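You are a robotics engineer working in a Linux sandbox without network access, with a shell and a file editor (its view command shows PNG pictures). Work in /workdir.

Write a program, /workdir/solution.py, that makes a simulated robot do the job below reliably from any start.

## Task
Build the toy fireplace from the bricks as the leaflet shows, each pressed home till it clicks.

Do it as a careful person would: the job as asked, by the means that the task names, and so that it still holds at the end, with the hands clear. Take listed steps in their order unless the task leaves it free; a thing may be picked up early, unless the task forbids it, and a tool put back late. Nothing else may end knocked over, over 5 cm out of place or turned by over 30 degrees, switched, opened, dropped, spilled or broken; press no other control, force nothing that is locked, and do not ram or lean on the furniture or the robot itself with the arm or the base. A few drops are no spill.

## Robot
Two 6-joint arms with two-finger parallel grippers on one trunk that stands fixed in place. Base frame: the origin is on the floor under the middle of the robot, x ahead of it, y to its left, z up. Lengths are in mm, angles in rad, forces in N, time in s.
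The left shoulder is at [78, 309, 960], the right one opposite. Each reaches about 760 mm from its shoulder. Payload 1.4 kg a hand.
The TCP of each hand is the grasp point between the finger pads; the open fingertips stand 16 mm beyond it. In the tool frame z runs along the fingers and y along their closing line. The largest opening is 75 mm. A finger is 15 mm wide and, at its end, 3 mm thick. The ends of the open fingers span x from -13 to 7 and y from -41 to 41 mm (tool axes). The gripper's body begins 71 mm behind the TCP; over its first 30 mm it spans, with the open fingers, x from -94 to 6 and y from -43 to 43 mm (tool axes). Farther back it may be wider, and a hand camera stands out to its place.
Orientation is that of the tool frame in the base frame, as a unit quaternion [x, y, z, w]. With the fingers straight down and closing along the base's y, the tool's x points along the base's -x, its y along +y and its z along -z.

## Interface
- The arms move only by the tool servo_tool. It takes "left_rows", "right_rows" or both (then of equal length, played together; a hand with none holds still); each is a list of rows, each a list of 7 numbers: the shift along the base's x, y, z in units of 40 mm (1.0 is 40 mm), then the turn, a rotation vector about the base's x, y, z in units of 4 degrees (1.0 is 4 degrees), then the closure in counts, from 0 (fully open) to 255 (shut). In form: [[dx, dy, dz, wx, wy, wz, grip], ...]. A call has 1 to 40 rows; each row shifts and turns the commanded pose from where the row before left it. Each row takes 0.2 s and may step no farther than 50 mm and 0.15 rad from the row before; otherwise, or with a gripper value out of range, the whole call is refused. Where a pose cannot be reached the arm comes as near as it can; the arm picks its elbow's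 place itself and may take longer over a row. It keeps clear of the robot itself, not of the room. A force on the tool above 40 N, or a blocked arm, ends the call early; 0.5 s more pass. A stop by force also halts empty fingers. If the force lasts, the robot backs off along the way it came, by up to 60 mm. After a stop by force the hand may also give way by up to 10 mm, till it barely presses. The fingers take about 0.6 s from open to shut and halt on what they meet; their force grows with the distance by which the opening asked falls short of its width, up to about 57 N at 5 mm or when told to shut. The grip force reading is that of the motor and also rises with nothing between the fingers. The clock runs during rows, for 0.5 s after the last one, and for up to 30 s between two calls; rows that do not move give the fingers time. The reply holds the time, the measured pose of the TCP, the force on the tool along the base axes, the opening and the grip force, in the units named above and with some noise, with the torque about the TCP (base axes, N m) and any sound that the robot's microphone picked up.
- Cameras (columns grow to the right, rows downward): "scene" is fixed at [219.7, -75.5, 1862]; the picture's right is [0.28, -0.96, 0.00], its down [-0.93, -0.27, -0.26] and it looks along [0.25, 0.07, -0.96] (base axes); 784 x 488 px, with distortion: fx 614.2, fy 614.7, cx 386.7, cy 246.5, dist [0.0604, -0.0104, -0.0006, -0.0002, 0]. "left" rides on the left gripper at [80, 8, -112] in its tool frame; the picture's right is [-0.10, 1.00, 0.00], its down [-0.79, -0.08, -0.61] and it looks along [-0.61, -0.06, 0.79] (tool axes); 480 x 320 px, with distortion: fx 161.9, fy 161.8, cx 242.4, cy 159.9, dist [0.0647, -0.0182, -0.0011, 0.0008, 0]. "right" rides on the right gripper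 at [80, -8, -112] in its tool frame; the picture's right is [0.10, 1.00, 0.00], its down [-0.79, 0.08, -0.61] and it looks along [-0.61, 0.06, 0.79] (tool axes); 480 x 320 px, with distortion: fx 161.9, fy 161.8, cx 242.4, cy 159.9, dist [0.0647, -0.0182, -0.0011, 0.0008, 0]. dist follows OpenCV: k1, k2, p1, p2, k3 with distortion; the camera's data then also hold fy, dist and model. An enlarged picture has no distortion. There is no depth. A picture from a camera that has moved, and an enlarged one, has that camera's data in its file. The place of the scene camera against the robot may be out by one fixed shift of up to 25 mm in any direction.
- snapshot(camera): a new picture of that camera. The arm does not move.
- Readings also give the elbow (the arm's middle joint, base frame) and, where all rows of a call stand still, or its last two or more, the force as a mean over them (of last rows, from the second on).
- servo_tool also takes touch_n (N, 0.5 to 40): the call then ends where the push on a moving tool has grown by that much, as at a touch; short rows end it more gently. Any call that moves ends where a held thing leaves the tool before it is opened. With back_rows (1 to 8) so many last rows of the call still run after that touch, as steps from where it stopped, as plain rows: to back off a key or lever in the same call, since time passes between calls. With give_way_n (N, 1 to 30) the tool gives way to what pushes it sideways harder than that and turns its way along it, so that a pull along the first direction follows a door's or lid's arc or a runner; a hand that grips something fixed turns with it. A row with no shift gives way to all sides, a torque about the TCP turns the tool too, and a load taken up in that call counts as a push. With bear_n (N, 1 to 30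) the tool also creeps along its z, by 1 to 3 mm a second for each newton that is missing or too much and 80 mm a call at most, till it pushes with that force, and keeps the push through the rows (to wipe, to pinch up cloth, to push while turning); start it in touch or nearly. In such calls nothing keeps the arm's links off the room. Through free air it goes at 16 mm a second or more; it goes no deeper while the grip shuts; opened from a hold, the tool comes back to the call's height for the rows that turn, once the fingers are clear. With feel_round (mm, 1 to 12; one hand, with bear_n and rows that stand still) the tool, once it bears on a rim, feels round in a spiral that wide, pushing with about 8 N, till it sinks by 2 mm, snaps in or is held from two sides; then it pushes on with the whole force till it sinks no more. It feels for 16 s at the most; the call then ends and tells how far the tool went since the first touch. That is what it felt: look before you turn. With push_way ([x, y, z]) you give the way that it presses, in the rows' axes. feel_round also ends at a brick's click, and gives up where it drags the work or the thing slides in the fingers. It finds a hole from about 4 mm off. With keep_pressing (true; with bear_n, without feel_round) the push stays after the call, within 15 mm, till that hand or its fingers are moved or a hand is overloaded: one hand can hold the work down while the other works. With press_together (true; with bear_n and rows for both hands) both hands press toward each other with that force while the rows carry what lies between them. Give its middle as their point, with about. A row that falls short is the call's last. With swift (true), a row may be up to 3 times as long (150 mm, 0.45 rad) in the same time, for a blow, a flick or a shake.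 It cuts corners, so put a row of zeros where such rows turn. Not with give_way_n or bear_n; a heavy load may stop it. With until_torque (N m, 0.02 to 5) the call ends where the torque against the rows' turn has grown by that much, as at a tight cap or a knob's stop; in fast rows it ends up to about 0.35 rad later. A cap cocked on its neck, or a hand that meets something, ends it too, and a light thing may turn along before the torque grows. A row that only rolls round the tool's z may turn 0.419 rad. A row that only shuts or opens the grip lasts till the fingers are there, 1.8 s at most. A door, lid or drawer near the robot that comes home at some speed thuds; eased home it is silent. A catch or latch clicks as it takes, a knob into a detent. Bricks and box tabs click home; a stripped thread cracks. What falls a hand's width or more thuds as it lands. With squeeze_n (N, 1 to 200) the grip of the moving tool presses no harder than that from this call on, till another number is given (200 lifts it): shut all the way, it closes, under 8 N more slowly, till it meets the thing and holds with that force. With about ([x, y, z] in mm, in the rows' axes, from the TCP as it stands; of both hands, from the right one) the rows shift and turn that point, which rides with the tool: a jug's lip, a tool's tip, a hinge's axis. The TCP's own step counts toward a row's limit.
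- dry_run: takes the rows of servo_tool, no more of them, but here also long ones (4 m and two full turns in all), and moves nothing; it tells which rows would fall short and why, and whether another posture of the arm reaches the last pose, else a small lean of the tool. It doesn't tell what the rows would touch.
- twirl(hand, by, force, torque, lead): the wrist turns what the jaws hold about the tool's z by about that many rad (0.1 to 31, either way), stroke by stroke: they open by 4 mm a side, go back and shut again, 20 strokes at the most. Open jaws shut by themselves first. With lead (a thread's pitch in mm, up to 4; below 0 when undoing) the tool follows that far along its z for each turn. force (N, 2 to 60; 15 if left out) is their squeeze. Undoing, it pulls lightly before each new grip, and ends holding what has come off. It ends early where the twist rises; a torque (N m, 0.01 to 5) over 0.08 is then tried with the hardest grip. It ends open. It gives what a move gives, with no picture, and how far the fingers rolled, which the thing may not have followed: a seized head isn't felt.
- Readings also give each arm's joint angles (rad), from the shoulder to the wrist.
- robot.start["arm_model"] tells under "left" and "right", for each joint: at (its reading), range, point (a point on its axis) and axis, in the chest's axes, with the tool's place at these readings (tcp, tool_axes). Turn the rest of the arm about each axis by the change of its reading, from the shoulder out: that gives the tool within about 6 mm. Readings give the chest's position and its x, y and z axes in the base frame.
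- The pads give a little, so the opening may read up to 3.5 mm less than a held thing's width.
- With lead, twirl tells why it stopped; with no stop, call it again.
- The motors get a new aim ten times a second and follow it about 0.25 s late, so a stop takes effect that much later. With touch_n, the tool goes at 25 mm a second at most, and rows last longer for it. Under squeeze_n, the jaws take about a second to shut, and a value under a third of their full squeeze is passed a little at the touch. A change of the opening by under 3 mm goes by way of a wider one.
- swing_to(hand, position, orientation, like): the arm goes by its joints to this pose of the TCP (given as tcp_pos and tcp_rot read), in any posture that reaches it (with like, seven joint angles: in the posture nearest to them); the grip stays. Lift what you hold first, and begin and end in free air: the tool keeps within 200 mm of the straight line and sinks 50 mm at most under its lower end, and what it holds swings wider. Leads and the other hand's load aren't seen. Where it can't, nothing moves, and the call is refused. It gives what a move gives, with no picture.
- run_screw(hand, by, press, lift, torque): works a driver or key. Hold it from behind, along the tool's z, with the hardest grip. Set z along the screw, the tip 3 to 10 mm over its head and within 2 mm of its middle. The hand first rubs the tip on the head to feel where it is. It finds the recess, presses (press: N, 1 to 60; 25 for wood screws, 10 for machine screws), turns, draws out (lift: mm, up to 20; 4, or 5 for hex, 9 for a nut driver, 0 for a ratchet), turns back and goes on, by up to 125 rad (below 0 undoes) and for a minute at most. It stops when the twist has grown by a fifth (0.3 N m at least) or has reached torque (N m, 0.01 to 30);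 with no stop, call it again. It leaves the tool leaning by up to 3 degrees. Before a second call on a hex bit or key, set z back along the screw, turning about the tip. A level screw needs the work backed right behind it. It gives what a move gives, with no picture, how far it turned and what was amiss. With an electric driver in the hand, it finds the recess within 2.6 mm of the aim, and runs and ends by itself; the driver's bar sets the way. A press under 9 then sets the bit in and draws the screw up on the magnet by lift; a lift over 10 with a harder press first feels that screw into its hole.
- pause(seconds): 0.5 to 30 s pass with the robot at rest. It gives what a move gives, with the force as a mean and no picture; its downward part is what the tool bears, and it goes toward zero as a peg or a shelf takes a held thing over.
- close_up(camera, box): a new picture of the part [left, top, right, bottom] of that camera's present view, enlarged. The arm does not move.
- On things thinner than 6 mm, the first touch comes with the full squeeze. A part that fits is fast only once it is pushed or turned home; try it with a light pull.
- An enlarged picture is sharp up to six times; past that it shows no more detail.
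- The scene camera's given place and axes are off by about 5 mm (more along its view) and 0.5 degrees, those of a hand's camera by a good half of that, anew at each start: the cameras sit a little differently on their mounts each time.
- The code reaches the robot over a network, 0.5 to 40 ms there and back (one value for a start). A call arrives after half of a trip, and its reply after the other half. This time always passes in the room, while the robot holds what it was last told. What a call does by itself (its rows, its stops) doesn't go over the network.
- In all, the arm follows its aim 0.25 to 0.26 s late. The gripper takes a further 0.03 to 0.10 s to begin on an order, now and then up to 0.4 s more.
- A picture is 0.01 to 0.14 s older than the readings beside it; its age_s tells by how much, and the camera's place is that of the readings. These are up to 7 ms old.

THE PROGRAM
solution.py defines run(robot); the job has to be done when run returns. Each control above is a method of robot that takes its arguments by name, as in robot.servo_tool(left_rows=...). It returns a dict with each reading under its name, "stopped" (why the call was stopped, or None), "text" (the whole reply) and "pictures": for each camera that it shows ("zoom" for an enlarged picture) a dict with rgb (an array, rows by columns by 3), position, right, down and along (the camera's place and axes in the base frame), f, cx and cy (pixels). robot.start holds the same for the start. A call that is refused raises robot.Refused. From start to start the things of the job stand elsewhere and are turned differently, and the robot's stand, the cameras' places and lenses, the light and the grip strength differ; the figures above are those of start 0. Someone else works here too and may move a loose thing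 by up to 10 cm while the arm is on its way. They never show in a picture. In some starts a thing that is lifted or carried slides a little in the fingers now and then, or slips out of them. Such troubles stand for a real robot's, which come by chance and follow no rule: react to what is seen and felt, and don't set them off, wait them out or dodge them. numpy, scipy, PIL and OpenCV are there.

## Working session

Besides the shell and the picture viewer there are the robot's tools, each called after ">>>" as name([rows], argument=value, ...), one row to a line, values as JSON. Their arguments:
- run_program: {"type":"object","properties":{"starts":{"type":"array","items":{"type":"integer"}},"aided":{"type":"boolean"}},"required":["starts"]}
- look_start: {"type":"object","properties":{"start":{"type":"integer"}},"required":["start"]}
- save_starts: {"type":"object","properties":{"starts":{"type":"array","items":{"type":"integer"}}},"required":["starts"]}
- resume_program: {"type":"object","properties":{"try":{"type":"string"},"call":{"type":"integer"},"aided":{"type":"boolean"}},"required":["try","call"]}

Start 0 reads:
time_s: 0.0
left_tcp_pos: [363.9, 468.8, 952.3]
left_tcp_rot: [-0.001, 1.0, 0.005, 0.001]
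left_contact_force: [-0.5, -0.3, 0.0]
left_moment: [0.01, 0.02, 0.03]
left_width: 74.8
left_gripper_force: 0.0
left_joint angles: [-0.449, 0.443, 0.0, 1.391, 1.302, 1.58, -0.447]
left_elbow: [179.6, 355.8, 1199.0]
right_tcp_pos: [226.1, -495.7, 976.7]
right_tcp_rot: [0.001, 1.0, -0.004, -0.001]
right_contact_force: [0.7, 0.6, 0.1]
right_moment: [0.01, 0.0, 0.01]
right_width: 75.1
right_gripper_force: 0.1
right_joint angles: [-0.745, 0.052, 0.0, 1.785, 1.299, 1.578, -0.744]
right_elbow: [83.5, -321.6, 1225.5]
chest position: [-0.1, 0.2, 959.9]
chest axes: [[1.0, 0.0, 0.0], [0.0, 1.0, 0.0], [0.0, 0.0, 1.0]]
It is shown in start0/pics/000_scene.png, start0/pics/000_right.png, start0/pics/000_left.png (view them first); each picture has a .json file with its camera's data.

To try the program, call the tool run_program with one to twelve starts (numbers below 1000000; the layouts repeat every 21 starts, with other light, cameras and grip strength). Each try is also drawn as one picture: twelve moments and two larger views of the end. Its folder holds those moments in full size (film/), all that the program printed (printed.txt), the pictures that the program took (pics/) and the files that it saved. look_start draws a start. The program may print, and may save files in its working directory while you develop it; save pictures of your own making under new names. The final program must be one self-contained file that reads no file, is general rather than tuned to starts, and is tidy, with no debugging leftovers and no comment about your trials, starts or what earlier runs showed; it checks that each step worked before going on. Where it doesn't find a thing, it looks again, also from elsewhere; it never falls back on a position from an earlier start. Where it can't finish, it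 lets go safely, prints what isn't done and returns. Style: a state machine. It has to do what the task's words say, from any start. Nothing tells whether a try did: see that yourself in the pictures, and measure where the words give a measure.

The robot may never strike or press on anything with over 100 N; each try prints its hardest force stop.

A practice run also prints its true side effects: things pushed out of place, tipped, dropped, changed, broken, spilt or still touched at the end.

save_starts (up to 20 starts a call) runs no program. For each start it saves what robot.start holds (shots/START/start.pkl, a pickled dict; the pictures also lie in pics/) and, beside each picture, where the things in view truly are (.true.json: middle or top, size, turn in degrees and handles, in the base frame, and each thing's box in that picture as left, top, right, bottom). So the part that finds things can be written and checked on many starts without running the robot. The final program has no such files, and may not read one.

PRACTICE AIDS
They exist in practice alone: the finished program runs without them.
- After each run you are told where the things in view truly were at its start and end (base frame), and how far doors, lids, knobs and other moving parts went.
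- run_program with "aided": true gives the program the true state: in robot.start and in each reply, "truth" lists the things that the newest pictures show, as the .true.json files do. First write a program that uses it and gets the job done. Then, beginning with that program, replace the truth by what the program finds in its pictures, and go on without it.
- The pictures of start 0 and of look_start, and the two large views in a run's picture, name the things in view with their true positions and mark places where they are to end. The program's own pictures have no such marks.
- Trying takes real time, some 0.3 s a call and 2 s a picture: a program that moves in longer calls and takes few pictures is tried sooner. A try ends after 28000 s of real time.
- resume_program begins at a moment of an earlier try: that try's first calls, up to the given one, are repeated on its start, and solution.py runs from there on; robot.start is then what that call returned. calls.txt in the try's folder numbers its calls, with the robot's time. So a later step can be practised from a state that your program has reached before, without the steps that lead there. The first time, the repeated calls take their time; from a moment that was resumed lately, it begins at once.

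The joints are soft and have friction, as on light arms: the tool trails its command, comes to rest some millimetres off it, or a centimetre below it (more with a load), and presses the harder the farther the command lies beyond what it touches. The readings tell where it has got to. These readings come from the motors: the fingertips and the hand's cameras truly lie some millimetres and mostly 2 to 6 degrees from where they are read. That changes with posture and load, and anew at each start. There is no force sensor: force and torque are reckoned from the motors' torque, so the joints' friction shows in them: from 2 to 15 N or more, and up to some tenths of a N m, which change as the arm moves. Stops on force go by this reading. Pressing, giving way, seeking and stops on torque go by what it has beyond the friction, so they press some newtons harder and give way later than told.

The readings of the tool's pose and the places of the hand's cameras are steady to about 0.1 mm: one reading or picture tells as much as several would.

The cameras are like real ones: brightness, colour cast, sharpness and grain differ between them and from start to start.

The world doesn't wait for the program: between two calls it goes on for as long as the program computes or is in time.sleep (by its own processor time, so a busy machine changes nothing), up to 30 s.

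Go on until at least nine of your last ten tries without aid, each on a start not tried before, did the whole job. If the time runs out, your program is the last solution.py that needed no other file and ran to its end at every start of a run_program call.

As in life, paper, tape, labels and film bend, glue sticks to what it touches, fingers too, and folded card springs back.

```bash
cd /workdir && ls -laR . | head -50 && cat start0/pics/*.json && nproc && free -g && python3 -c "import cv2, scipy, numpy; print(cv2.__version__, scipy.__version__, numpy.__version__)"
```

```text
.:
total 16
drwxr-xr-x  4 agent agent 4096 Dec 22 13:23 .
drwxr-xr-x 22 root  root  4096 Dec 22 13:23 ..
drwxr-xr-x  2 agent agent 4096 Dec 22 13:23 pics
drwxr-xr-x  3 agent agent 4096 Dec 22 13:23 start0

./pics:
total 8
drwxr-xr-x 2 agent agent 4096 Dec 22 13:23 .
drwxr-xr-x 4 agent agent 4096 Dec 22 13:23 ..

./start0:
total 12
drwxr-xr-x 3 agent agent 4096 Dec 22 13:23 .
drwxr-xr-x 4 agent agent 4096 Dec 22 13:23 ..
drwxr-xr-x 2 agent agent 4096 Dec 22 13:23 pics

./start0/pics:
total 972
drwxr-xr-x 2 agent agent   4096 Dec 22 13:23 .
drwxr-xr-x 3 agent agent   4096 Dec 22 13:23 ..
-rw-r--r-- 1 agent agent    274 Jan  1  1970 000_left.json
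-rw-r--r-- 1 agent agent 215088 Jan  1  1970 000_left.png
-rw-r--r-- 1 agent agent    276 Jan  1  1970 000_right.json
-rw-r--r-- 1 agent agent 217668 Jan  1  1970 000_right.png
-rw-r--r-- 1 agent agent    274 Jan  1  1970 000_scene.json
-rw-r--r-- 1 agent agent 535084 Jan  1  1970 000_scene.png
{"position": [284.0, 475.4, 1063.4], "right": [0.0937, 0.9956, 0.011], "down": [0.7849, -0.0806, 0.6143], "along": [0.6125, -0.0489, -0.789], "f": 161.9, "cx": 242.4, "cy": 159.9, "fy": 161.8, "dist": [0.0647, -0.0182, -0.0011, 0.0008, 0], "model": "radial", "age_s": 0.025}{"position": [146.0, -501.3, 1089.3], "right": [-0.097, 0.9952, -0.0089], "down": [0.7862, 0.0821, 0.6125], "along": [0.6103, 0.0524, -0.7905], "f": 161.9, "cx": 242.4, "cy": 159.9, "fy": 161.8, "dist": [0.0647, -0.0182, -0.0011, 0.0008, 0], "model": "radial", "age_s": 0.035}{"position": [219.7, -75.5, 1862.0], "right": [0.2817, -0.9595, 0.0], "down": [-0.9258, -0.2718, -0.2627], "along": [0.252, 0.074, -0.9649], "f": 614.2, "cx": 386.7, "cy": 246.5, "fy": 614.7, "dist": [0.0604, -0.0104, -0.0006, -0.0002, 0], "model": "radial", "age_s": 0.096}2
               total        used        free      shared  buff/cache   available
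Mem:               3           0           3           0           0           3
Swap:              0           0           0
4.12.0 1.16.1 2.3.5
```

View /workdir/start0/pics/000_scene.png

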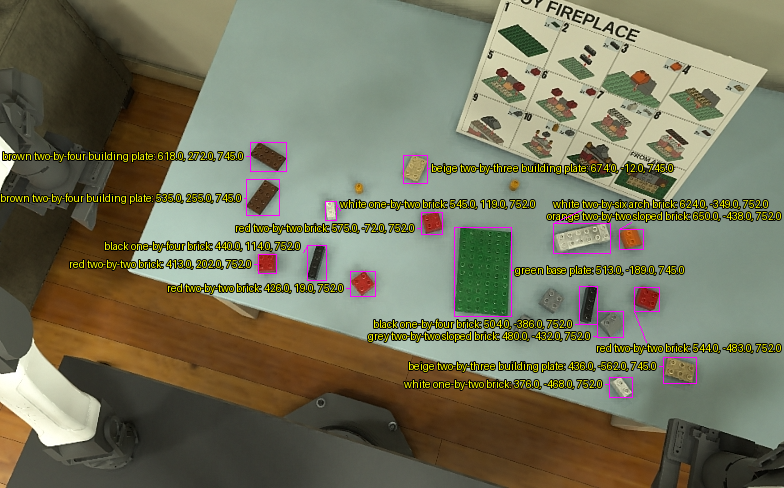

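View /workdir/start0/pics/000_right.png

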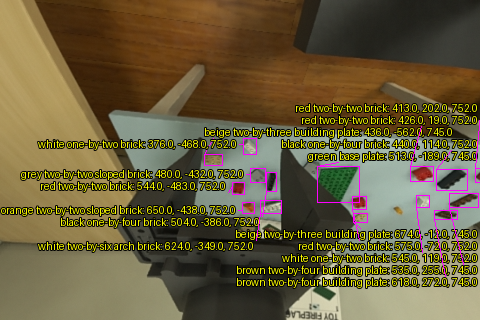

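View /workdir/start0/pics/000_left.png

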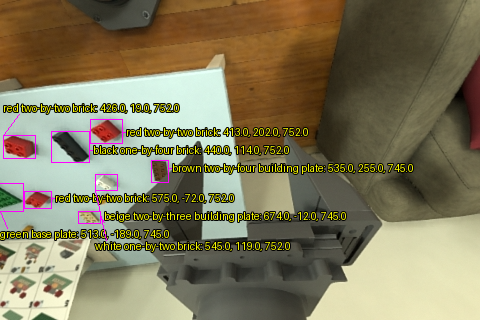

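>>> save_starts(starts=[0,1,2,3,4,5,6,7,8,9,10,11,12,13,14,15,16,17,18,19])

```text
shots/0: start.pkl, pics/000_scene.true.json, pics/000_right.true.json, pics/000_left.true.json
shots/1: start.pkl, pics/000_scene.true.json, pics/000_right.true.json, pics/000_left.true.json
shots/2: start.pkl, pics/000_scene.true.json, pics/000_right.true.json, pics/000_left.true.json
shots/3: start.pkl, pics/000_scene.true.json, pics/000_right.true.json, pics/000_left.true.json
shots/4: start.pkl, pics/000_scene.true.json, pics/000_right.true.json, pics/000_left.true.json
shots/5: start.pkl, pics/000_scene.true.json, pics/000_right.true.json, pics/000_left.true.json
shots/6: start.pkl, pics/000_scene.true.json, pics/000_right.true.json, pics/000_left.true.json
shots/7: start.pkl, pics/000_scene.true.json, pics/000_right.true.json, pics/000_left.true.json
shots/8: start.pkl, pics/000_scene.true.json, pics/000_right.true.json, pics/000_left.true.json
shots/9: start.pkl, pics/000_scene.true.json, pics/000_right.true.json, pics/000_left.true.json
shots/10: start.pkl, pics/000_scene.true.json, pics/000_right.true.json, pics/000_left.true.json
shots/11: start.pkl, pics/000_scene.true.json, pics/000_right.true.json, pics/000_left.true.json
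shots/12: start.pkl, pics/000_scene.true.json, pics/000_right.true.json, pics/000_left.true.json
shots/13: start.pkl, pics/000_scene.true.json, pics/000_right.true.json, pics/000_left.true.json
shots/14: start.pkl, pics/000_scene.true.json, pics/000_right.true.json, pics/000_left.true.json
shots/15: start.pkl, pics/000_scene.true.json, pics/000_right.true.json, pics/000_left.true.json
shots/16: start.pkl, pics/000_scene.true.json, pics/000_right.true.json, pics/000_left.true.json
shots/17: start.pkl, pics/000_scene.true.json, pics/000_right.true.json, pics/000_left.true.json
shots/18: start.pkl, pics/000_scene.true.json, pics/000_right.true.json, pics/000_left.true.json
shots/19: start.pkl, pics/000_scene.true.json, pics/000_right.true.json, pics/000_left.true.json
```

>>> look_start(start=1)

```text
time_s: 0.0
left_tcp_pos: [269.1, 53.1, 955.0]
left_tcp_rot: [0.001, 1.0, 0.0, 0.002]
left_contact_force: [0.2, 0.0, 0.3]
left_moment: [0.02, -0.03, 0.02]
left_width: 75.0
left_gripper_force: 0.1
left_joint angles: [0.775, 0.312, 0.0, 1.56, 1.265, 1.573, 0.773]
left_elbow: [132.2, 229.0, 1209.4]
right_tcp_pos: [315.4, -237.8, 991.9]
right_tcp_rot: [0.0, 1.0, 0.003, 0.001]
right_contact_force: [0.2, 1.0, 0.6]
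right_moment: [-0.04, 0.01, -0.02]
right_width: 75.1
right_gripper_force: 0.0
right_joint angles: [0.202, 0.126, 0.0, 1.644, 1.368, 1.567, 0.202]
right_elbow: [113.4, -285.7, 1222.7]
chest position: [-0.1, -0.0, 960.1]
chest axes: [[1.0, 0.0, 0.0], [0.0, 1.0, 0.0], [0.0, 0.0, 1.0]]
pictures: runs/002_start1/pics/000_scene.png, runs/002_start1/pics/000_right.png, runs/002_start1/pics/000_left.png
```

```bash
cd /workdir && ls -R shots/0 runs && cat shots/0/pics/000_scene.true.json && python3 -c "
import pickle
d=pickle.load(open('shots/0/start.pkl','rb'))
for k,v in d.items():
    if k=='pictures':
        for c,p in v.items():
            print(c,{a:(b if a!='rgb' else b.shape) for a,b in p.items()})
    else: print(k,repr(v))
"
```

```text
runs:
002_start1

runs/002_start1:
pics

runs/002_start1/pics:
000_left.json
000_left.png
000_right.json
000_right.png
000_scene.json
000_scene.png

shots/0:
pics
start.pkl

shots/0/pics:
000_left.json
000_left.png
000_left.true.json
000_right.json
000_right.png
000_right.true.json
000_scene.json
000_scene.png
000_scene.true.json
{"time_s": 0.0, "things": [{"name": "green base plate", "centre": [513.0, -189.0, 745.0], "size": [160.0, 96.0, 11.0], "yaw": 11.0, "tilt": 0, "foot_top_z": [740.0, 751.0], "box": [454, 227, 511, 316]}, {"name": "black one-by-four brick", "centre": [440.0, 114.0, 752.0], "size": [64.0, 16.0, 23.0], "yaw": 2.0, "tilt": 0, "foot_top_z": [740.0, 763.0], "box": [307, 245, 326, 280]}, {"name": "black one-by-four brick", "centre": [504.0, -386.0, 752.0], "size": [64.0, 16.0, 23.0], "yaw": 1.0, "tilt": 0, "foot_top_z": [740.0, 763.0], "box": [579, 286, 597, 324]}, {"name": "orange two-by-two sloped brick", "centre": [650.0, -438.0, 752.0], "size": [32.0, 32.0, 23.0], "yaw": -59.0, "tilt": 0, "foot_top_z": [740.0,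 763.0], "box": [619, 229, 643, 249]}, {"name": "beige two-by-three building plate", "centre": [674.0, -12.0, 745.0], "size": [48.0, 32.0, 11.0], "yaw": 171.0, "tilt": 0, "foot_top_z": [740.0, 751.0], "box": [403, 155, 427, 183]}, {"name": "beige two-by-three building plate", "centre": [436.0, -562.0, 745.0], "size": [48.0, 32.0, 11.0], "yaw": 89.0, "tilt": 0, "foot_top_z": [740.0, 751.0], "box": [663, 357, 696, 383]}, {"name": "red two-by-two brick", "centre": [426.0, 19.0, 752.0], "size": [32.0, 32.0, 23.0], "yaw": 54.0, "tilt": 0, "foot_top_z": [740.0, 763.0], "box": [350, 271, 375, 296]}, {"name": "red two-by-two brick", "centre": [413.0, 202.0, 752.0], "size": [32.0, 32.0, 23.0], "yaw": -71.0, "tilt": 0, "foot_top_z": [740.0, 763.0], "box": [258, 254, 276, 273]}, {"name": "red two-by-two brick", "centre": [575.0, -72.0, 752.0], "size": [32.0, 32.0, 23.0], "yaw": -59.0, "tilt": 0, "foot_top_z": [740.0, 763.0], "box": [421, 212, 442, 234]}, {"name": "red two-by-two brick", "centre": [544.0, -483.0, 752.0], "size": [32.0, 32.0, 23.0], "yaw": 84.0, "tilt": 0, "foot_top_z": [740.0, 763.0], "box": [634, 287, 659, 311]}, {"name": "white two-by-six arch brick", "centre": [624.0, -349.0, 752.0], "size": [96.0, 32.0, 23.0], "yaw": -61.0, "tilt": 0, "foot_top_z": [740.0, 763.0], "box": [553, 223, 610, 253]}, {"name": "white one-by-two brick", "centre": [376.0, -468.0, 752.0], "size": [32.0, 16.0, 23.0], "yaw": -131.0, "tilt": 0, "foot_top_z": [740.0, 763.0], "box": [609, 377, 632, 397]}, {"name": "white one-by-two brick", "centre": [545.0, 119.0, 752.0], "size": [32.0, 16.0, 23.0], "yaw": 24.0, "tilt": 0, "foot_top_z": [740.0, 763.0], "box": [325, 201, 336, 220]}, {"name": "brown two-by-four building plate", "centre": [535.0, 255.0, 745.0], "size": [64.0, 32.0, 11.0], "yaw": -16.0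, "tilt": 0, "foot_top_z": [740.0, 751.0], "box": [246, 179, 279, 215]}, {"name": "brown two-by-four building plate", "centre": [618.0, 272.0, 745.0], "size": [64.0, 32.0, 11.0], "yaw": 74.0, "tilt": 0, "foot_top_z": [740.0, 751.0], "box": [250, 142, 286, 171]}, {"name": "grey two-by-two sloped brick", "centre": [480.0, -432.0, 752.0], "size": [32.0, 32.0, 23.0], "yaw": -125.0, "tilt": 0, "foot_top_z": [740.0, 763.0], "box": [597, 311, 623, 337]}]}stopped None
text 'time_s: 0.0\nleft_tcp_pos: [363.9, 468.8, 952.3]\nleft_tcp_rot: [-0.001, 1.0, 0.005, 0.001]\nleft_contact_force: [-0.5, -0.3, 0.0]\nleft_moment: [0.01, 0.02, 0.03]\nleft_width: 74.8\nleft_gripper_force: 0.0\nleft_joint angles: [-0.449, 0.443, 0.0, 1.391, 1.302, 1.58, -0.447]\nleft_elbow: [179.6, 355.8, 1199.0]\nright_tcp_pos: [226.1, -495.7, 976.7]\nright_tcp_rot: [0.001, 1.0, -0.004, -0.001]\nright_contact_force: [0.7, 0.6, 0.1]\nright_moment: [0.01, 0.0, 0.01]\nright_width: 75.1\nright_gripper_force: 0.1\nright_joint angles: [-0.745, 0.052, 0.0, 1.785, 1.299, 1.578, -0.744]\nright_elbow: [83.5, -321.6, 1225.5]\nchest position: [-0.1, 0.2, 959.9]\nchest axes: [[1.0, 0.0, 0.0], [0.0, 1.0, 0.0], [0.0, 0.0, 1.0]]'
time_s 0.0
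left_tcp_pos [363.9, 468.8, 952.3]
left_tcp_rot [-0.001, 1.0, 0.005, 0.001]
left_contact_force [-0.5, -0.3, 0.0]
left_moment [0.01, 0.02, 0.03]
left_width 74.8
left_gripper_force 0.0
left_joint angles [-0.449, 0.443, 0.0, 1.391, 1.302, 1.58, -0.447]
left_elbow [179.6, 355.8, 1199.0]
right_tcp_pos [226.1, -495.7, 976.7]
right_tcp_rot [0.001, 1.0, -0.004, -0.001]
right_contact_force [0.7, 0.6, 0.1]
right_moment [0.01, 0.0, 0.01]
right_width 75.1
right_gripper_force 0.1
right_joint angles [-0.745, 0.052, 0.0, 1.785, 1.299, 1.578, -0.744]
right_elbow [83.5, -321.6, 1225.5]
chest position [-0.1, 0.2, 959.9]
chest axes [[1.0, 0.0, 0.0], [0.0, 1.0, 0.0], [0.0, 0.0, 1.0]]
scene {'position': array([ 219.7,  -75.5, 1862. ]), 'right': array([ 0.2817, -0.9595,  0.    ]), 'down': array([-0.9258, -0.2718, -0.2627]), 'along': array([ 0.252 ,  0.074 , -0.9649]), 'f': 614.2, 'cx': 386.7, 'cy': 246.5, 'fy': 614.7, 'dist': array([ 0.0604, -0.0104, -0.0006, -0.0002,  0.    ]), 'model': 'radial', 'age_s': 0.096, 'rgb': (488, 784, 3)}
right {'position': array([ 146. , -501.3, 1089.3]), 'right': array([-0.097 ,  0.9952, -0.0089]), 'down': array([0.7862, 0.0821, 0.6125]), 'along': array([ 0.6103,  0.0524, -0.7905]), 'f': 161.9, 'cx': 242.4, 'cy': 159.9, 'fy': 161.8, 'dist': array([ 0.0647, -0.0182, -0.0011,  0.0008,  0.    ]), 'model': 'radial', 'age_s': 0.035, 'rgb': (320, 480, 3)}
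left {'position': array([ 284. ,  475.4, 1063.4]), 'right': array([0.0937, 0.9956, 0.011 ]), 'down': array([ 0.7849, -0.0806,  0.6143]), 'along': array([ 0.6125, -0.0489, -0.789 ]), 'f': 161.9, 'cx': 242.4, 'cy': 159.9, 'fy': 161.8, 'dist': array([ 0.0647, -0.0182, -0.0011,  0.0008,  0.    ]), 'model': 'radial', 'age_s': 0.025, 'rgb': (320, 480, 3)}
arm_model {'left': {'at': [-0.44803, 0.44314, 0.0, 1.39068, 1.30202, 1.57935, -0.44611], 'range': [[-2.58309, 3.01942], [-1.53589, 2.05949], [0.0, 0.0], [0.03491, 3.05433], [-1.53589, 1.53589], [0.03491, 3.10669], [-2.05949, 2.05949]], 'point': [[60.0, 300.0, -40.9], [78.0, 308.6, 0.0], [78.0, 308.6, 0.0], [180.1, 357.7, 238.5], [407.4, 466.9, 232.7], [443.3, 484.2, 158.9], [407.8, 467.5, 123.4]], 'axis': [[0.0, 0.0, -1.0], [-0.4332, 0.9013, 0.0], [0.0, 0.0, 0.0], [-0.4332, 0.9013, 0.0], [-0.4332, 0.9013, 0.0], [0.9013, 0.4332, 0.0056], [-0.0014, -0.0101, 0.9999]], 'slides': [False, False, False, False, False, False, False], 'tcp': [363.9, 468.7, -7.6], 'tool_axes': [[-1.0, -0.0019, -0.0014], [-0.0019, 0.9999, 0.0101], [0.0014, 0.0101, -0.9999]]}, 'right': {'at': [-0.7456, 0.05201, 0.0, 1.78565, 1.29852, 1.57848, -0.74316], 'range': [[-2.58309, 3.01942], [-1.53589, 2.05949], [0.0, 0.0], [0.03491, 3.05433], [-1.53589, 1.53589], [0.03491, 3.10669], [-2.05949, 2.05949]], 'point': [[60.0, -300.0, -40.9], [74.7, -313.6, 0.0], [74.7, -313.6, 0.0], [84.8, -322.9, 263.6], [270.0, -493.9, 256.9], [299.3, -521.0, 183.2], [270.3, -494.6, 147.6]], 'axis': [[0.0, 0.0, 1.0], [0.6784, 0.7346, 0.0], [0.0, 0.0, 0.0], [0.6784, 0.7346, 0.0], [0.6784, 0.7346, 0.0], [-0.7346, 0.6784, -0.0055], [-0.0012, -0.0094, -1.0]], 'slides': [False, False, False, False, False, False, False], 'tcp': [226.1, -495.7, 16.7], 'tool_axes': [[-1.0, 0.0025, 0.0011],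 [0.0025, 1.0, -0.0094], [-0.0012, -0.0094, -1.0]]}}
```

View /workdir/runs/002_start1/pics/000_scene.png

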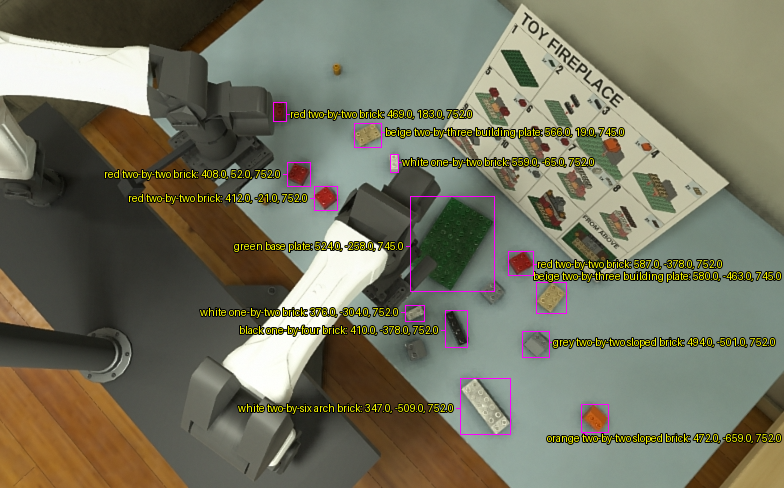

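```bash
cd /workdir && mkdir -p tmp && python3 -c "
import pickle,cv2,numpy as np
ims=[]
for s in range(20):
    d=pickle.load(open(f'shots/{s}/start.pkl','rb'))
    p=d['pictures']['scene']
    print(s,p['position'],p['along'],p['right'],p['f'],p['rgb'].shape,d['pictures']['left']['f'],d['pictures']['right']['f'],d['pictures']['left']['rgb'].shape,d['left_tcp_pos'],d['right_tcp_pos'],d['chest position'])
    ims.append(cv2.resize(p['rgb'][:,:,::-1],(627,390),interpolation=cv2.INTER_AREA))
ims+= [ims[0]*0]*4
for k in range(2):
    cv2.imwrite(f'tmp/all{k}.png',np.vstack([np.hstack(ims[k*12+r*3:k*12+r*3+3]) for r in range(4)]))
"
cat > solution.py <<'E'
import pickle
def run(robot):
    out=[]
    for box in ([450,0,770,200],[470,0,600,85],[560,20,690,105],[650,40,780,125],[450,70,580,155],[540,100,670,185],[600,120,730,205],[590,150,690,212],[440,220,570,320],[540,215,670,340]):
        r=robot.close_up(camera="scene",box=box)
        print(r['text'])
        print({k:(v if k!='rgb' else v.shape) for k,v in r['pictures']['zoom'].items()}, list(r['pictures']))
        out.append(r)
    pickle.dump(out,open('out.pkl','wb'))
E
```

```text
0 [ 219.7  -75.5 1862. ] [ 0.252   0.074  -0.9649] [ 0.2817 -0.9595  0.    ] 614.2 (488, 784, 3) 161.9 161.9 (320, 480, 3) [363.9, 468.8, 952.3] [226.1, -495.7, 976.7] [-0.1, 0.2, 959.9]
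1 [ 239.7 -352.5 1815.7] [ 0.1713  0.1713 -0.9702] [ 0.7071 -0.7071  0.    ] 573.9 (488, 784, 3) 161.9 161.9 (320, 480, 3) [269.1, 53.1, 955.0] [315.4, -237.8, 991.9] [-0.1, -0.0, 960.1]
2 [ 307.1 -138.7 1764. ] [ 0.2499  0.0572 -0.9666] [ 0.2232 -0.9748  0.    ] 645.2 (488, 784, 3) 161.9 161.9 (320, 480, 3) [326.0, 74.2, 954.4] [337.6, -205.4, 954.2] [-0.0, -0.0, 960.0]
3 [ 116.6 -301.9 2119.2] [ 0.2766  0.1276 -0.9525] [ 0.4189 -0.9081  0.    ] 646.1 (488, 784, 3) 161.9 161.9 (320, 480, 3) [307.8, 131.0, 981.6] [344.4, -192.7, 955.2] [-0.0, -0.0, 960.0]
4 [ 161.  -127.4 1810.4] [ 0.2749  0.0903 -0.9572] [ 0.3122 -0.95    0.    ] 633.3 (488, 784, 3) 161.9 161.9 (320, 480, 3) [330.2, 216.8, 955.2] [355.1, -483.8, 953.6] [0.1, 0.0, 959.9]
5 [ 291.8 -452.4 1796.7] [ 0.1859  0.2645 -0.9463] [ 0.8181 -0.575   0.    ] 463.4 (488, 784, 3) 161.9 161.9 (320, 480, 3) [302.6, 140.6, 1009.0] [269.2, -452.9, 954.0] [0.0, 0.1, 960.2]
6 [-187.6 -866.2 1095.7] [ 0.6376  0.7207 -0.2721] [ 0.7489 -0.6626  0.    ] 646.1 (488, 784, 3) 161.9 161.9 (320, 480, 3) [303.0, 388.9, 951.4] [316.7, -236.2, 999.0] [-0.1, -0.0, 960.0]
7 [-369.  -631.  1747.1] [ 0.5836  0.4596 -0.6695] [ 0.6187 -0.7856  0.    ] 646.1 (488, 784, 3) 161.9 161.9 (320, 480, 3) [315.2, 281.5, 954.7] [299.3, -393.9, 952.3] [-0.2, -0.1, 960.1]
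8 [  146.8 -1012.   1554.6] [ 0.237   0.7768 -0.5835] [ 0.9565 -0.2918  0.    ] 646.1 (488, 784, 3) 161.9 161.9 (320, 480, 3) [312.9, 116.3, 1000.0] [306.6, -133.8, 954.2] [-0.0, 0.1, 960.1]
9 [  13.1 -999.7 1685.9] [ 0.3433  0.656  -0.6722] [ 0.886  -0.4637  0.    ] 646.1 (488, 784, 3) 161.9 161.9 (320, 480, 3) [289.0, 416.0, 951.9] [354.8, -258.6, 955.4] [0.0, -0.1, 960.0]
10 [ 111.8 -178.9 1772.5] [ 0.3967  0.1278 -0.909 ] [ 0.3068 -0.9518  0.    ] 646.1 (488, 784, 3) 161.9 161.9 (320, 480, 3) [358.2, 167.5, 955.4] [338.8, -510.6, 954.0] [0.2, -0.0, 959.9]
11 [ 262.6  181.9 1768. ] [ 0.1874 -0.246  -0.951 ] [-0.7954 -0.6061  0.    ] 548.0 (488, 784, 3) 161.9 161.9 (320, 480, 3) [317.7, 103.9, 955.3] [247.8, -475.4, 988.8] [0.1, -0.0, 960.0]
12 [  266.6 -1399.6  1137.4] [ 0.2256  0.9461 -0.2324] [ 0.9727 -0.232   0.    ] 646.1 (488, 784, 3) 161.9 161.9 (320, 480, 3) [271.5, 34.7, 981.4] [344.9, -192.1, 954.6] [-0.1, -0.1, 959.8]
13 [ 196.1   10.5 1845.3] [ 0.2542 -0.035  -0.9665] [-0.1364 -0.9907  0.    ] 558.7 (488, 784, 3) 161.9 161.9 (320, 480, 3) [259.8, 459.2, 1001.3] [326.6, -524.7, 955.0] [0.1, -0.1, 960.0]
14 [ 180.4 -112.1 1857.3] [ 0.235   0.0557 -0.9704] [ 0.2307 -0.973   0.    ] 599.1 (488, 784, 3) 161.9 161.9 (320, 480, 3) [293.3, 409.1, 953.3] [329.4, -296.4, 1030.5] [0.1, -0.0, 960.1]
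15 [ 261.  -285.9 1833.6] [ 0.1821  0.2572 -0.949 ] [ 0.8162 -0.5778  0.    ] 491.6 (488, 784, 3) 161.9 161.9 (320, 480, 3) [329.6, 219.6, 954.9] [278.5, -435.3, 1010.3] [-0.1, -0.0, 959.9]
16 [ 292.1 -136.5 1853.1] [ 0.2237  0.1383 -0.9648] [ 0.5259 -0.8505  0.    ] 579.3 (488, 784, 3) 161.9 161.9 (320, 480, 3) [364.5, 215.5, 955.4] [272.9, -449.5, 954.1] [0.2, 0.0, 959.9]
17 [ 280.8 -200.9 1835. ] [ 0.1779  0.1334 -0.975 ] [ 0.5997 -0.8002  0.    ] 578.4 (488, 784, 3) 161.9 161.9 (320, 480, 3) [263.1, 74.9, 1015.0] [324.0, -224.5, 1013.6] [-0.2, 0.1, 960.0]
18 [  77.3  -57.  1768. ] [ 0.4045  0.0554 -0.9129] [ 0.1356 -0.9908  0.    ] 636.5 (488, 784, 3) 161.9 161.9 (320, 480, 3) [311.4, 243.1, 1008.9] [299.6, -394.8, 973.9] [0.0, 0.0, 960.1]
19 [ 171.3 -476.2 1659.5] [ 0.3278  0.4507 -0.8303] [ 0.8087 -0.5882  0.    ] 406.2 (488, 784, 3) 161.9 161.9 (320, 480, 3) [346.2, 275.0, 984.7] [292.3, -409.4, 952.7] [-0.0, 0.0, 960.0]
```

>>> run_program(starts=[0], aided=true)

```text
start 0: the program ran to its end; ended at 1 s after 10 calls; force stops 0; side effects: none; picture: runs/003_start0/film.png
truly, at the start (base frame, mm): green base plate middle [513.0, -189.0, 745.0], turned 11.0 degrees; black one-by-four brick middle [440.0, 114.0, 752.0], turned 2.0 degrees; black one-by-four brick middle [504.0, -386.0, 752.0], turned 1.0 degrees; orange two-by-two sloped brick middle [650.0, -438.0, 752.0], turned -59.0 degrees; beige two-by-three building plate middle [674.0, -12.0, 745.0], turned 171.0 degrees; beige two-by-three building plate middle [436.0, -562.0, 745.0], turned 89.0 degrees; red two-by-two brick middle [426.0, 19.0, 752.0], turned 54.0 degrees; red two-by-two brick middle [413.0, 202.0, 752.0], turned -71.0 degrees; red two-by-two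 brick middle [575.0, -72.0, 752.0], turned -59.0 degrees; red two-by-two brick middle [544.0, -483.0, 752.0], turned 84.0 degrees; white two-by-six arch brick middle [624.0, -349.0, 752.0], turned -61.0 degrees; white one-by-two brick middle [376.0, -468.0, 752.0], turned -131.0 degrees; white one-by-two brick middle [545.0, 119.0, 752.0], turned 24.0 degrees; brown two-by-four building plate middle [535.0, 255.0, 745.0], turned -16.0 degrees; brown two-by-four building plate middle [618.0, 272.0, 745.0], turned 74.0 degrees; grey two-by-two sloped brick middle [480.0, -432.0, 752.0], turned -125.0 degrees
truly, at the end (base frame, mm): green base plate middle [513.0, -189.0, 745.0], turned 11.0 degrees; black one-by-four brick middle [440.0, 114.0, 752.0], turned 2.0 degrees; black one-by-four brick middle [504.0, -386.0, 752.0], turned 1.0 degrees; orange two-by-two sloped brick middle [650.0, -438.0, 752.0], turned -59.0 degrees; beige two-by-three building plate middle [674.0, -12.0, 745.0], turned 171.0 degrees; beige two-by-three building plate middle [436.0, -562.0, 745.0], turned 89.0 degrees; red two-by-two brick middle [426.0, 19.0, 752.0], turned 54.0 degrees; red two-by-two brick middle [413.0, 202.0, 752.0], turned -71.0 degrees; red two-by-two brick middle [575.0, -72.0, 752.0], turned -59.0 degrees; red two-by-two brick middle [544.0, -483.0, 752.0], turned 84.0 degrees; white two-by-six arch brick middle [624.0, -349.0, 752.0], turned -61.0 degrees; white one-by-two brick middle [376.0, -468.0, 752.0], turned -131.0 degrees; white one-by-two brick middle [545.0, 119.0, 752.0], turned 24.0 degrees; brown two-by-four building plate middle [535.0, 255.0, 745.0], turned -16.0 degrees; brown two-by-four building plate middle [618.0, 272.0, 745.0], turned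 74.0 degrees; grey two-by-two sloped brick middle [480.0, -432.0, 752.0], turned -125.0 degrees
; it has an f, cx and cy of its own
{'position': array([ 219.7,  -75.5, 1862. ]), 'right': array([ 0.2817, -0.9595,  0.    ]), 'down': array([-0.9258, -0.2718, -0.2627]), 'along': array([ 0.252 ,  0.074 , -0.9649]), 'f': 3551.1, 'cx': -965.6, 'cy': 1291.6, 'age_s': 0.065, 'rgb': (488, 784, 3)} ['zoom']
5.79 times; it has an f, cx and cy of its own
{'position': array([ 219.7,  -75.5, 1862. ]), 'right': array([ 0.2817, -0.9595,  0.    ]), 'down': array([-0.9258, -0.2718, -0.2627]), 'along': array([ 0.252 ,  0.074 , -0.9649]), 'f': 3554.4, 'cx': -1469.1, 'cy': 1173.7, 'age_s': 0.059, 'rgb': (488, 784, 3)} ['zoom']
5.78 times; it has an f, cx and cy of its own
{'position': array([ 219.7,  -75.5, 1862. ]), 'right': array([ 0.2817, -0.9595,  0.    ]), 'down': array([-0.9258, -0.2718, -0.2627]), 'along': array([ 0.252 ,  0.074 , -0.9649]), 'f': 3547.6, 'cx': -344.1, 'cy': 1012.4, 'age_s': 0.042, 'rgb': (488, 784, 3)} ['zoom']
5.77 times; it has an f, cx and cy of its own
{'position': array([ 219.7,  -75.5, 1862. ]), 'right': array([ 0.2817, -0.9595,  0.    ]), 'down': array([-0.9258, -0.2718, -0.2627]), 'along': array([ 0.252 ,  0.074 , -0.9649]), 'f': 3540.9, 'cx': -853.4, 'cy': 837.6, 'age_s': 0.092, 'rgb': (488, 784, 3)} ['zoom']
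5.78 times; it has an f, cx and cy of its own
{'position': array([ 219.7,  -75.5, 1862. ]), 'right': array([ 0.2817, -0.9595,  0.    ]), 'down': array([-0.9258, -0.2718, -0.2627]), 'along': array([ 0.252 ,  0.074 , -0.9649]), 'f': 3547.6, 'cx': -1192.7, 'cy': 722.9, 'age_s': 0.075, 'rgb': (488, 784, 3)} ['zoom']
7.91 times; it has an f, cx and cy of its own
{'position': array([ 219.7,  -75.5, 1862. ]), 'right': array([ 0.2817, -0.9595,  0.    ]), 'down': array([-0.9258, -0.2718, -0.2627]), 'along': array([ 0.252 ,  0.074 , -0.9649]), 'f': 4861.2, 'cx': -1590.3, 'cy': 757.0, 'age_s': 0.068, 'rgb': (488, 784, 3)} ['zoom']
4.89 times; it has an f, cx and cy of its own
{'position': array([ 219.7,  -75.5, 1862. ]), 'right': array([ 0.2817, -0.9595,  0.    ]), 'down': array([-0.9258, -0.2718, -0.2627]), 'along': array([ 0.252 ,  0.074 , -0.9649]), 'f': 3004.5, 'cx': -184.5, 'cy': 129.4, 'age_s': 0.051, 'rgb': (488, 784, 3)} ['zoom']
3.93 times; it has an f, cx and cy of its own
{'position': array([ 219.7,  -75.5, 1862. ]), 'right': array([ 0.2817, -0.9595,  0.    ]), 'down': array([-0.9258, -0.2718, -0.2627]), 'along': array([ 0.252 ,  0.074 , -0.9649]), 'f': 2413.3, 'cx': -457.8, 'cy': 122.9, 'age_s': 0.034, 'rgb': (488, 784, 3)} ['zoom']
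```

View /workdir/tmp/all0.png

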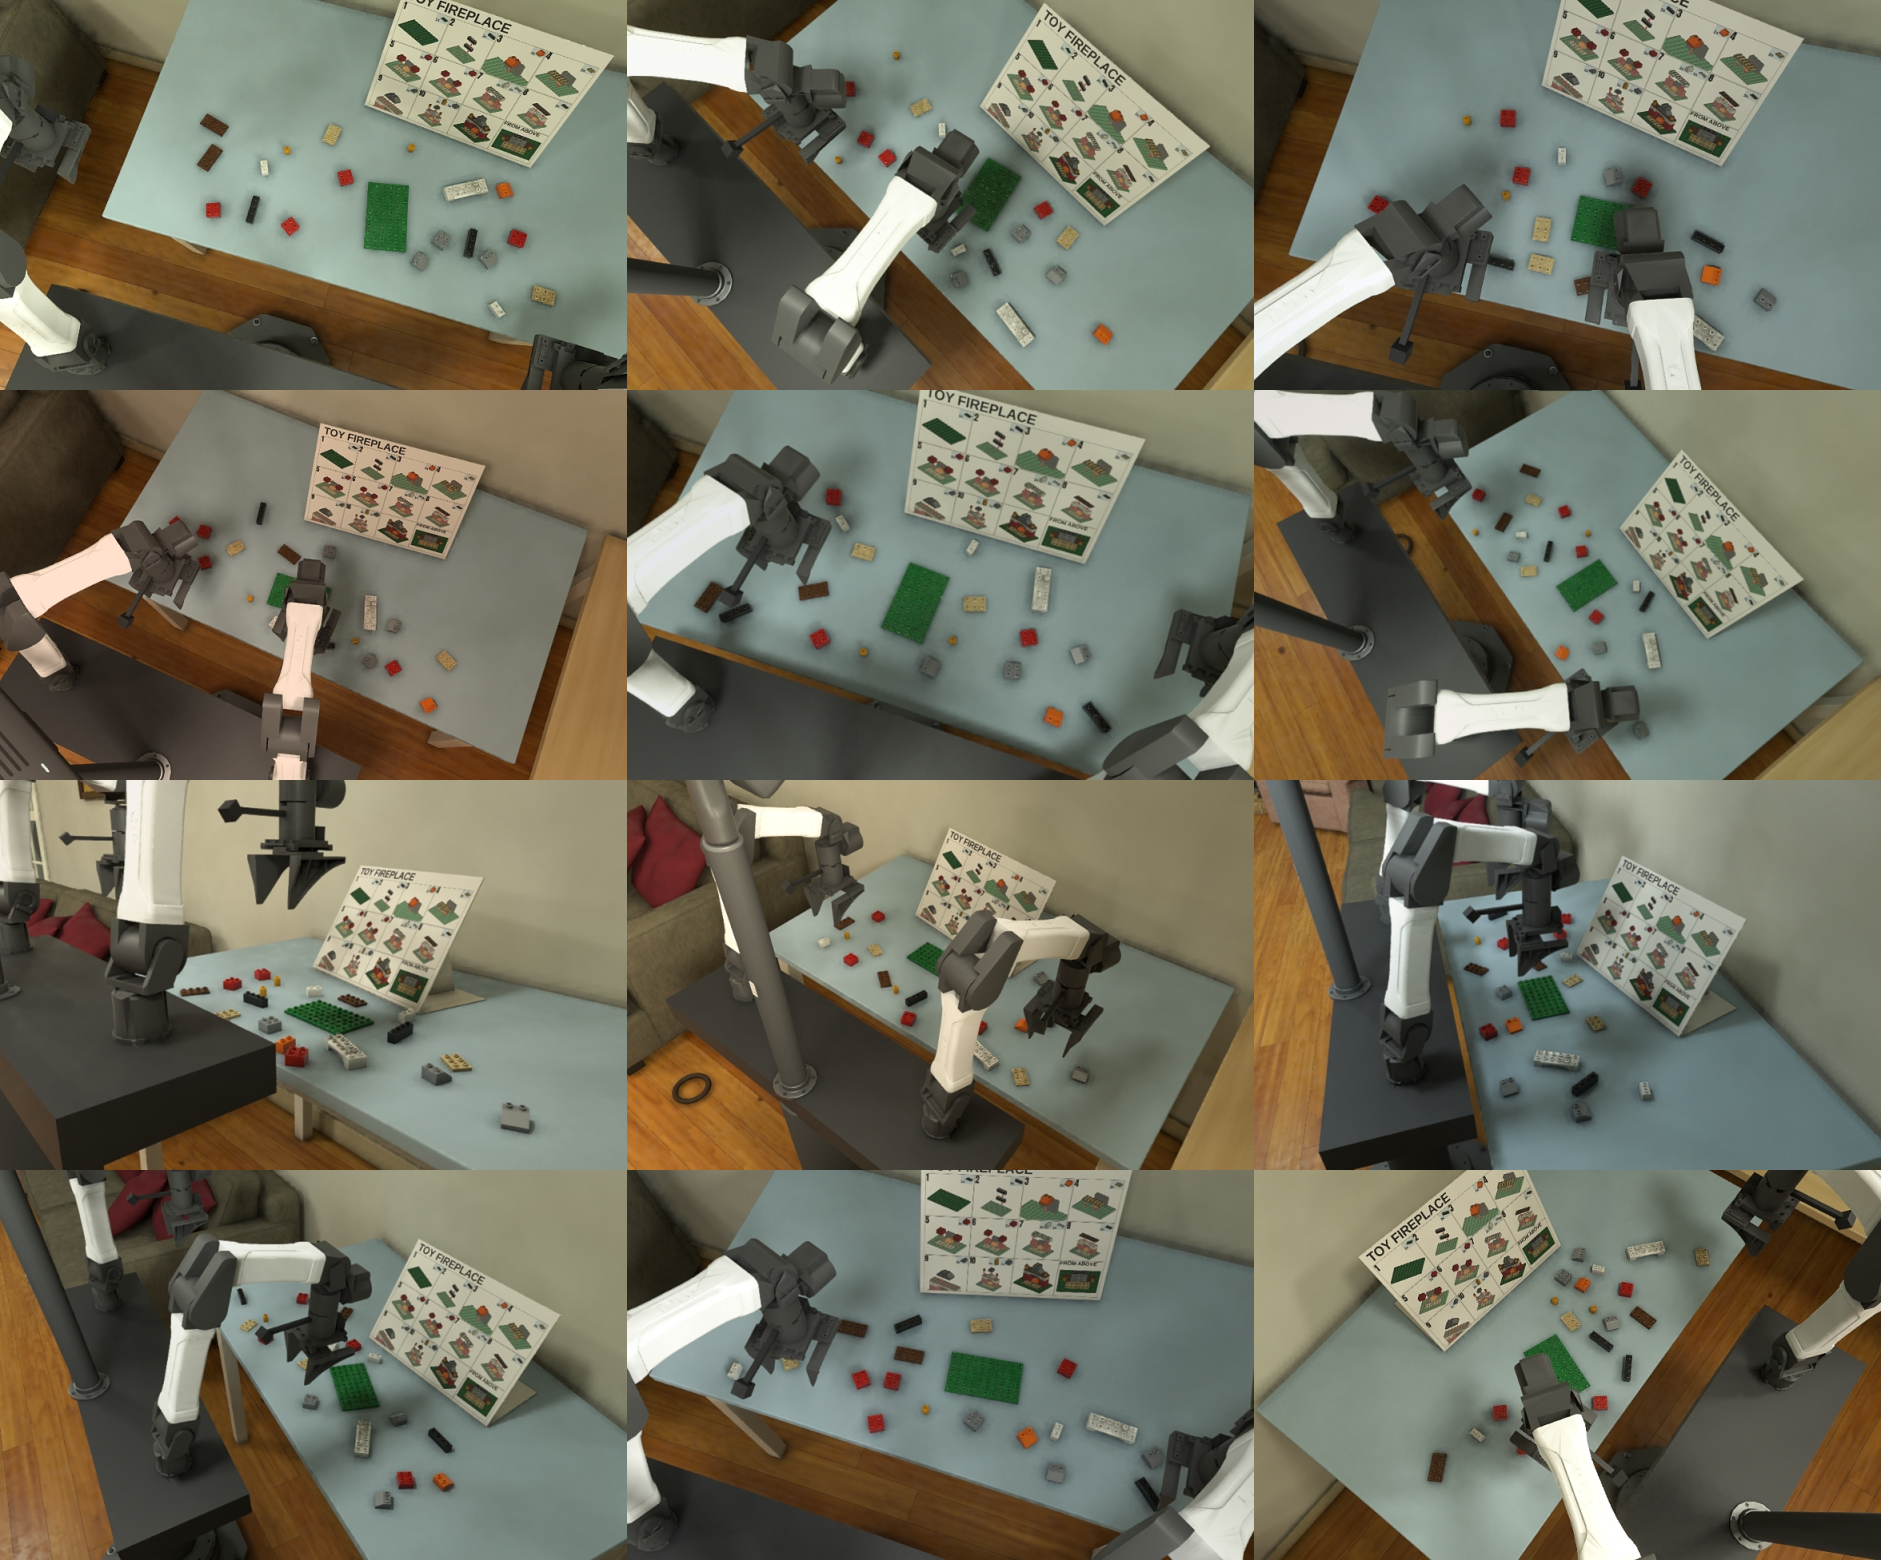

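```bash
cd /workdir && ls -R runs/003_start0 | head -60; head -c 1500 runs/003_start0/printed.txt; cat runs/003_start0/calls.txt; python3 -c "
import pickle
o=pickle.load(open('runs/003_start0/out.pkl','rb'))
print(o[-1].keys()); print(o[-1]['truth'])
print(o[0]['truth'])
"
```

```text
runs/003_start0:
calls.txt
film
film.png
out.pkl
pics
printed.txt
solution.py

runs/003_start0/film:
00_0s.png
01_0s.png
02_0s.png
03_0s.png
04_0s.png
05_0s.png
06_1s.png
07_1s.png
08_1s.png
09_1s.png
10_1s.png
11_1s.png

runs/003_start0/pics:
000_left.json
000_left.png
000_right.json
000_right.png
000_scene.json
000_scene.png
001_zoom.json
001_zoom.png
002_zoom.json
002_zoom.png
003_zoom.json
003_zoom.png
004_zoom.json
004_zoom.png
005_zoom.json
005_zoom.png
006_zoom.json
006_zoom.png
007_zoom.json
007_zoom.png
008_zoom.json
008_zoom.png
009_zoom.json
009_zoom.png
010_zoom.json
010_zoom.png
2.46 times; it has an f, cx and cy of its own
{'position': array([ 219.7,  -75.5, 1862. ]), 'right': array([ 0.2817, -0.9595,  0.    ]), 'down': array([-0.9258, -0.2718, -0.2627]), 'along': array([ 0.252 ,  0.074 , -0.9649]), 'f': 1512.6, 'cx': -147.5, 'cy': 600.0, 'age_s': 0.089, 'rgb': (488, 784, 3)} ['zoom']
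5.81 times; it has an f, cx and cy of its own
{'position': array([ 219.7,  -75.5, 1862. ]), 'right': array([ 0.2817, -0.9595,  0.    ]), 'down': array([-0.9258, -0.2718, -0.2627]), 'along': array([ 0.252 ,  0.074 , -0.9649]), 'f': 3568.0, 'cx': -460.5, 'cy': 1415.0, 'age_s': 0.082, 'rgb': (488, 784, 3)} ['zoom']
5.78 times; it has an f, cx and cy of its own
{'position': array([ 219.7,  -75.5, 1862. ]), 'right': array([ 0.2817, -0.9595,  0.    ]), 'down': array([-0.9258, -0.2718, -0.2627]), 'along': array([ 0.252 ,  0.074 , -0.9649]), 'f': 3551.1, 'cx': -965.6, 'cy': 1291.6, 'age_s': 0.065, 'rgb': (488, 784, 3)} ['zoom']
5.79 times; it has an f, cx and cy of its own
{'position': array([ 219.7,  -75.5, 1862. ]), 'right': array([ 0.2817, -0.9595,  0.    ]), 'down': array([-0.9258, -0.2718, -0.2627]), 'along': array([ 0.252 ,  0.074 , -0.9649]), 'f': 3554.4, 'cx': -1469.1, 'cy': 1173.7, 'age_s': 0.059, 'rgb': (488, 784, 3)} ['zoom']
5.78 times; it has an f, cx and cy of its own
{'position': array([ 219.7,  -75.5, 1862. ]), 'right': array([ 0.2817, -0.9595,  0.    ]), 'down': array([-0.9258, -0.2718, -0.2627]), 'along': array([ 0.252 ,  0.074 , -0.9649]), 'f': 3547.6, 'cx':1 0.1 s close_up
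2 0.1 s close_up
3 0.2 s close_up
4 0.2 s close_up
5 0.3 s close_up
6 0.3 s close_up
7 0.4 s close_up
8 0.4 s close_up
9 0.5 s close_up
10 0.5 s close_up
dict_keys(['stopped', 'text', '3.93 times; it has an f, cx and cy of its own', 'truth', 'pictures'])
[{'name': 'green base plate', 'centre': [513.0, -189.0, 745.0], 'size': [160.0, 96.0, 11.0], 'yaw': 11.0, 'tilt': 0, 'foot_top_z': [740.0, 751.0]}, {'name': 'black one-by-four brick', 'centre': [440.0, 114.0, 752.0], 'size': [64.0, 16.0, 23.0], 'yaw': 2.0, 'tilt': 0, 'foot_top_z': [740.0, 763.0]}, {'name': 'black one-by-four brick', 'centre': [504.0, -386.0, 752.0], 'size': [64.0, 16.0, 23.0], 'yaw': 1.0, 'tilt': 0, 'foot_top_z': [740.0, 763.0]}, {'name': 'orange two-by-two sloped brick', 'centre': [650.0, -438.0, 752.0], 'size': [32.0, 32.0, 23.0], 'yaw': -59.0, 'tilt': 0, 'foot_top_z': [740.0, 763.0]}, {'name': 'beige two-by-three building plate', 'centre': [674.0, -12.0, 745.0], 'size': [48.0, 32.0, 11.0], 'yaw': 171.0, 'tilt': 0, 'foot_top_z': [740.0, 751.0]}, {'name': 'beige two-by-three building plate', 'centre': [436.0, -562.0, 745.0], 'size': [48.0, 32.0, 11.0], 'yaw': 89.0, 'tilt': 0, 'foot_top_z': [740.0, 751.0]}, {'name': 'red two-by-two brick', 'centre': [426.0, 19.0, 752.0], 'size': [32.0, 32.0, 23.0], 'yaw': 54.0, 'tilt': 0, 'foot_top_z': [740.0, 763.0]}, {'name': 'red two-by-two brick', 'centre': [413.0, 202.0, 752.0], 'size': [32.0, 32.0, 23.0], 'yaw': -71.0, 'tilt': 0, 'foot_top_z': [740.0, 763.0]}, {'name': 'red two-by-two brick', 'centre': [575.0, -72.0, 752.0], 'size': [32.0, 32.0, 23.0], 'yaw': -59.0, 'tilt': 0, 'foot_top_z': [740.0, 763.0]}, {'name': 'red two-by-two brick', 'centre': [544.0, -483.0, 752.0], 'size': [32.0, 32.0, 23.0], 'yaw': 84.0, 'tilt': 0, 'foot_top_z': [740.0, 763.0]}, {'name': 'white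 two-by-six arch brick', 'centre': [624.0, -349.0, 752.0], 'size': [96.0, 32.0, 23.0], 'yaw': -61.0, 'tilt': 0, 'foot_top_z': [740.0, 763.0]}, {'name': 'white one-by-two brick', 'centre': [376.0, -468.0, 752.0], 'size': [32.0, 16.0, 23.0], 'yaw': -131.0, 'tilt': 0, 'foot_top_z': [740.0, 763.0]}, {'name': 'white one-by-two brick', 'centre': [545.0, 119.0, 752.0], 'size': [32.0, 16.0, 23.0], 'yaw': 24.0, 'tilt': 0, 'foot_top_z': [740.0, 763.0]}, {'name': 'brown two-by-four building plate', 'centre': [535.0, 255.0, 745.0], 'size': [64.0, 32.0, 11.0], 'yaw': -16.0, 'tilt': 0, 'foot_top_z': [740.0, 751.0]}, {'name': 'brown two-by-four building plate', 'centre': [618.0, 272.0, 745.0], 'size': [64.0, 32.0, 11.0], 'yaw': 74.0, 'tilt': 0, 'foot_top_z': [740.0, 751.0]}, {'name': 'grey two-by-two sloped brick', 'centre': [480.0, -432.0, 752.0], 'size': [32.0, 32.0, 23.0], 'yaw': -125.0, 'tilt': 0, 'foot_top_z': [740.0, 763.0]}]
[{'name': 'green base plate', 'centre': [513.0, -189.0, 745.0], 'size': [160.0, 96.0, 11.0], 'yaw': 11.0, 'tilt': 0, 'foot_top_z': [740.0, 751.0]}, {'name': 'black one-by-four brick', 'centre': [440.0, 114.0, 752.0], 'size': [64.0, 16.0, 23.0], 'yaw': 2.0, 'tilt': 0, 'foot_top_z': [740.0, 763.0]}, {'name': 'black one-by-four brick', 'centre': [504.0, -386.0, 752.0], 'size': [64.0, 16.0, 23.0], 'yaw': 1.0, 'tilt': 0, 'foot_top_z': [740.0, 763.0]}, {'name': 'orange two-by-two sloped brick', 'centre': [650.0, -438.0, 752.0], 'size': [32.0, 32.0, 23.0], 'yaw': -59.0, 'tilt': 0, 'foot_top_z': [740.0, 763.0]}, {'name': 'beige two-by-three building plate', 'centre': [674.0, -12.0, 745.0], 'size': [48.0, 32.0, 11.0], 'yaw': 171.0, 'tilt': 0, 'foot_top_z': [740.0, 751.0]}, {'name': 'beige two-by-three building plate', 'centre': [436.0, -562.0, 745.0], 'size': [48.0,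 32.0, 11.0], 'yaw': 89.0, 'tilt': 0, 'foot_top_z': [740.0, 751.0]}, {'name': 'red two-by-two brick', 'centre': [426.0, 19.0, 752.0], 'size': [32.0, 32.0, 23.0], 'yaw': 54.0, 'tilt': 0, 'foot_top_z': [740.0, 763.0]}, {'name': 'red two-by-two brick', 'centre': [413.0, 202.0, 752.0], 'size': [32.0, 32.0, 23.0], 'yaw': -71.0, 'tilt': 0, 'foot_top_z': [740.0, 763.0]}, {'name': 'red two-by-two brick', 'centre': [575.0, -72.0, 752.0], 'size': [32.0, 32.0, 23.0], 'yaw': -59.0, 'tilt': 0, 'foot_top_z': [740.0, 763.0]}, {'name': 'red two-by-two brick', 'centre': [544.0, -483.0, 752.0], 'size': [32.0, 32.0, 23.0], 'yaw': 84.0, 'tilt': 0, 'foot_top_z': [740.0, 763.0]}, {'name': 'white two-by-six arch brick', 'centre': [624.0, -349.0, 752.0], 'size': [96.0, 32.0, 23.0], 'yaw': -61.0, 'tilt': 0, 'foot_top_z': [740.0, 763.0]}, {'name': 'white one-by-two brick', 'centre': [376.0, -468.0, 752.0], 'size': [32.0, 16.0, 23.0], 'yaw': -131.0, 'tilt': 0, 'foot_top_z': [740.0, 763.0]}, {'name': 'white one-by-two brick', 'centre': [545.0, 119.0, 752.0], 'size': [32.0, 16.0, 23.0], 'yaw': 24.0, 'tilt': 0, 'foot_top_z': [740.0, 763.0]}, {'name': 'brown two-by-four building plate', 'centre': [535.0, 255.0, 745.0], 'size': [64.0, 32.0, 11.0], 'yaw': -16.0, 'tilt': 0, 'foot_top_z': [740.0, 751.0]}, {'name': 'brown two-by-four building plate', 'centre': [618.0, 272.0, 745.0], 'size': [64.0, 32.0, 11.0], 'yaw': 74.0, 'tilt': 0, 'foot_top_z': [740.0, 751.0]}, {'name': 'grey two-by-two sloped brick', 'centre': [480.0, -432.0, 752.0], 'size': [32.0, 32.0, 23.0], 'yaw': -125.0, 'tilt': 0, 'foot_top_z': [740.0, 763.0]}]
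```

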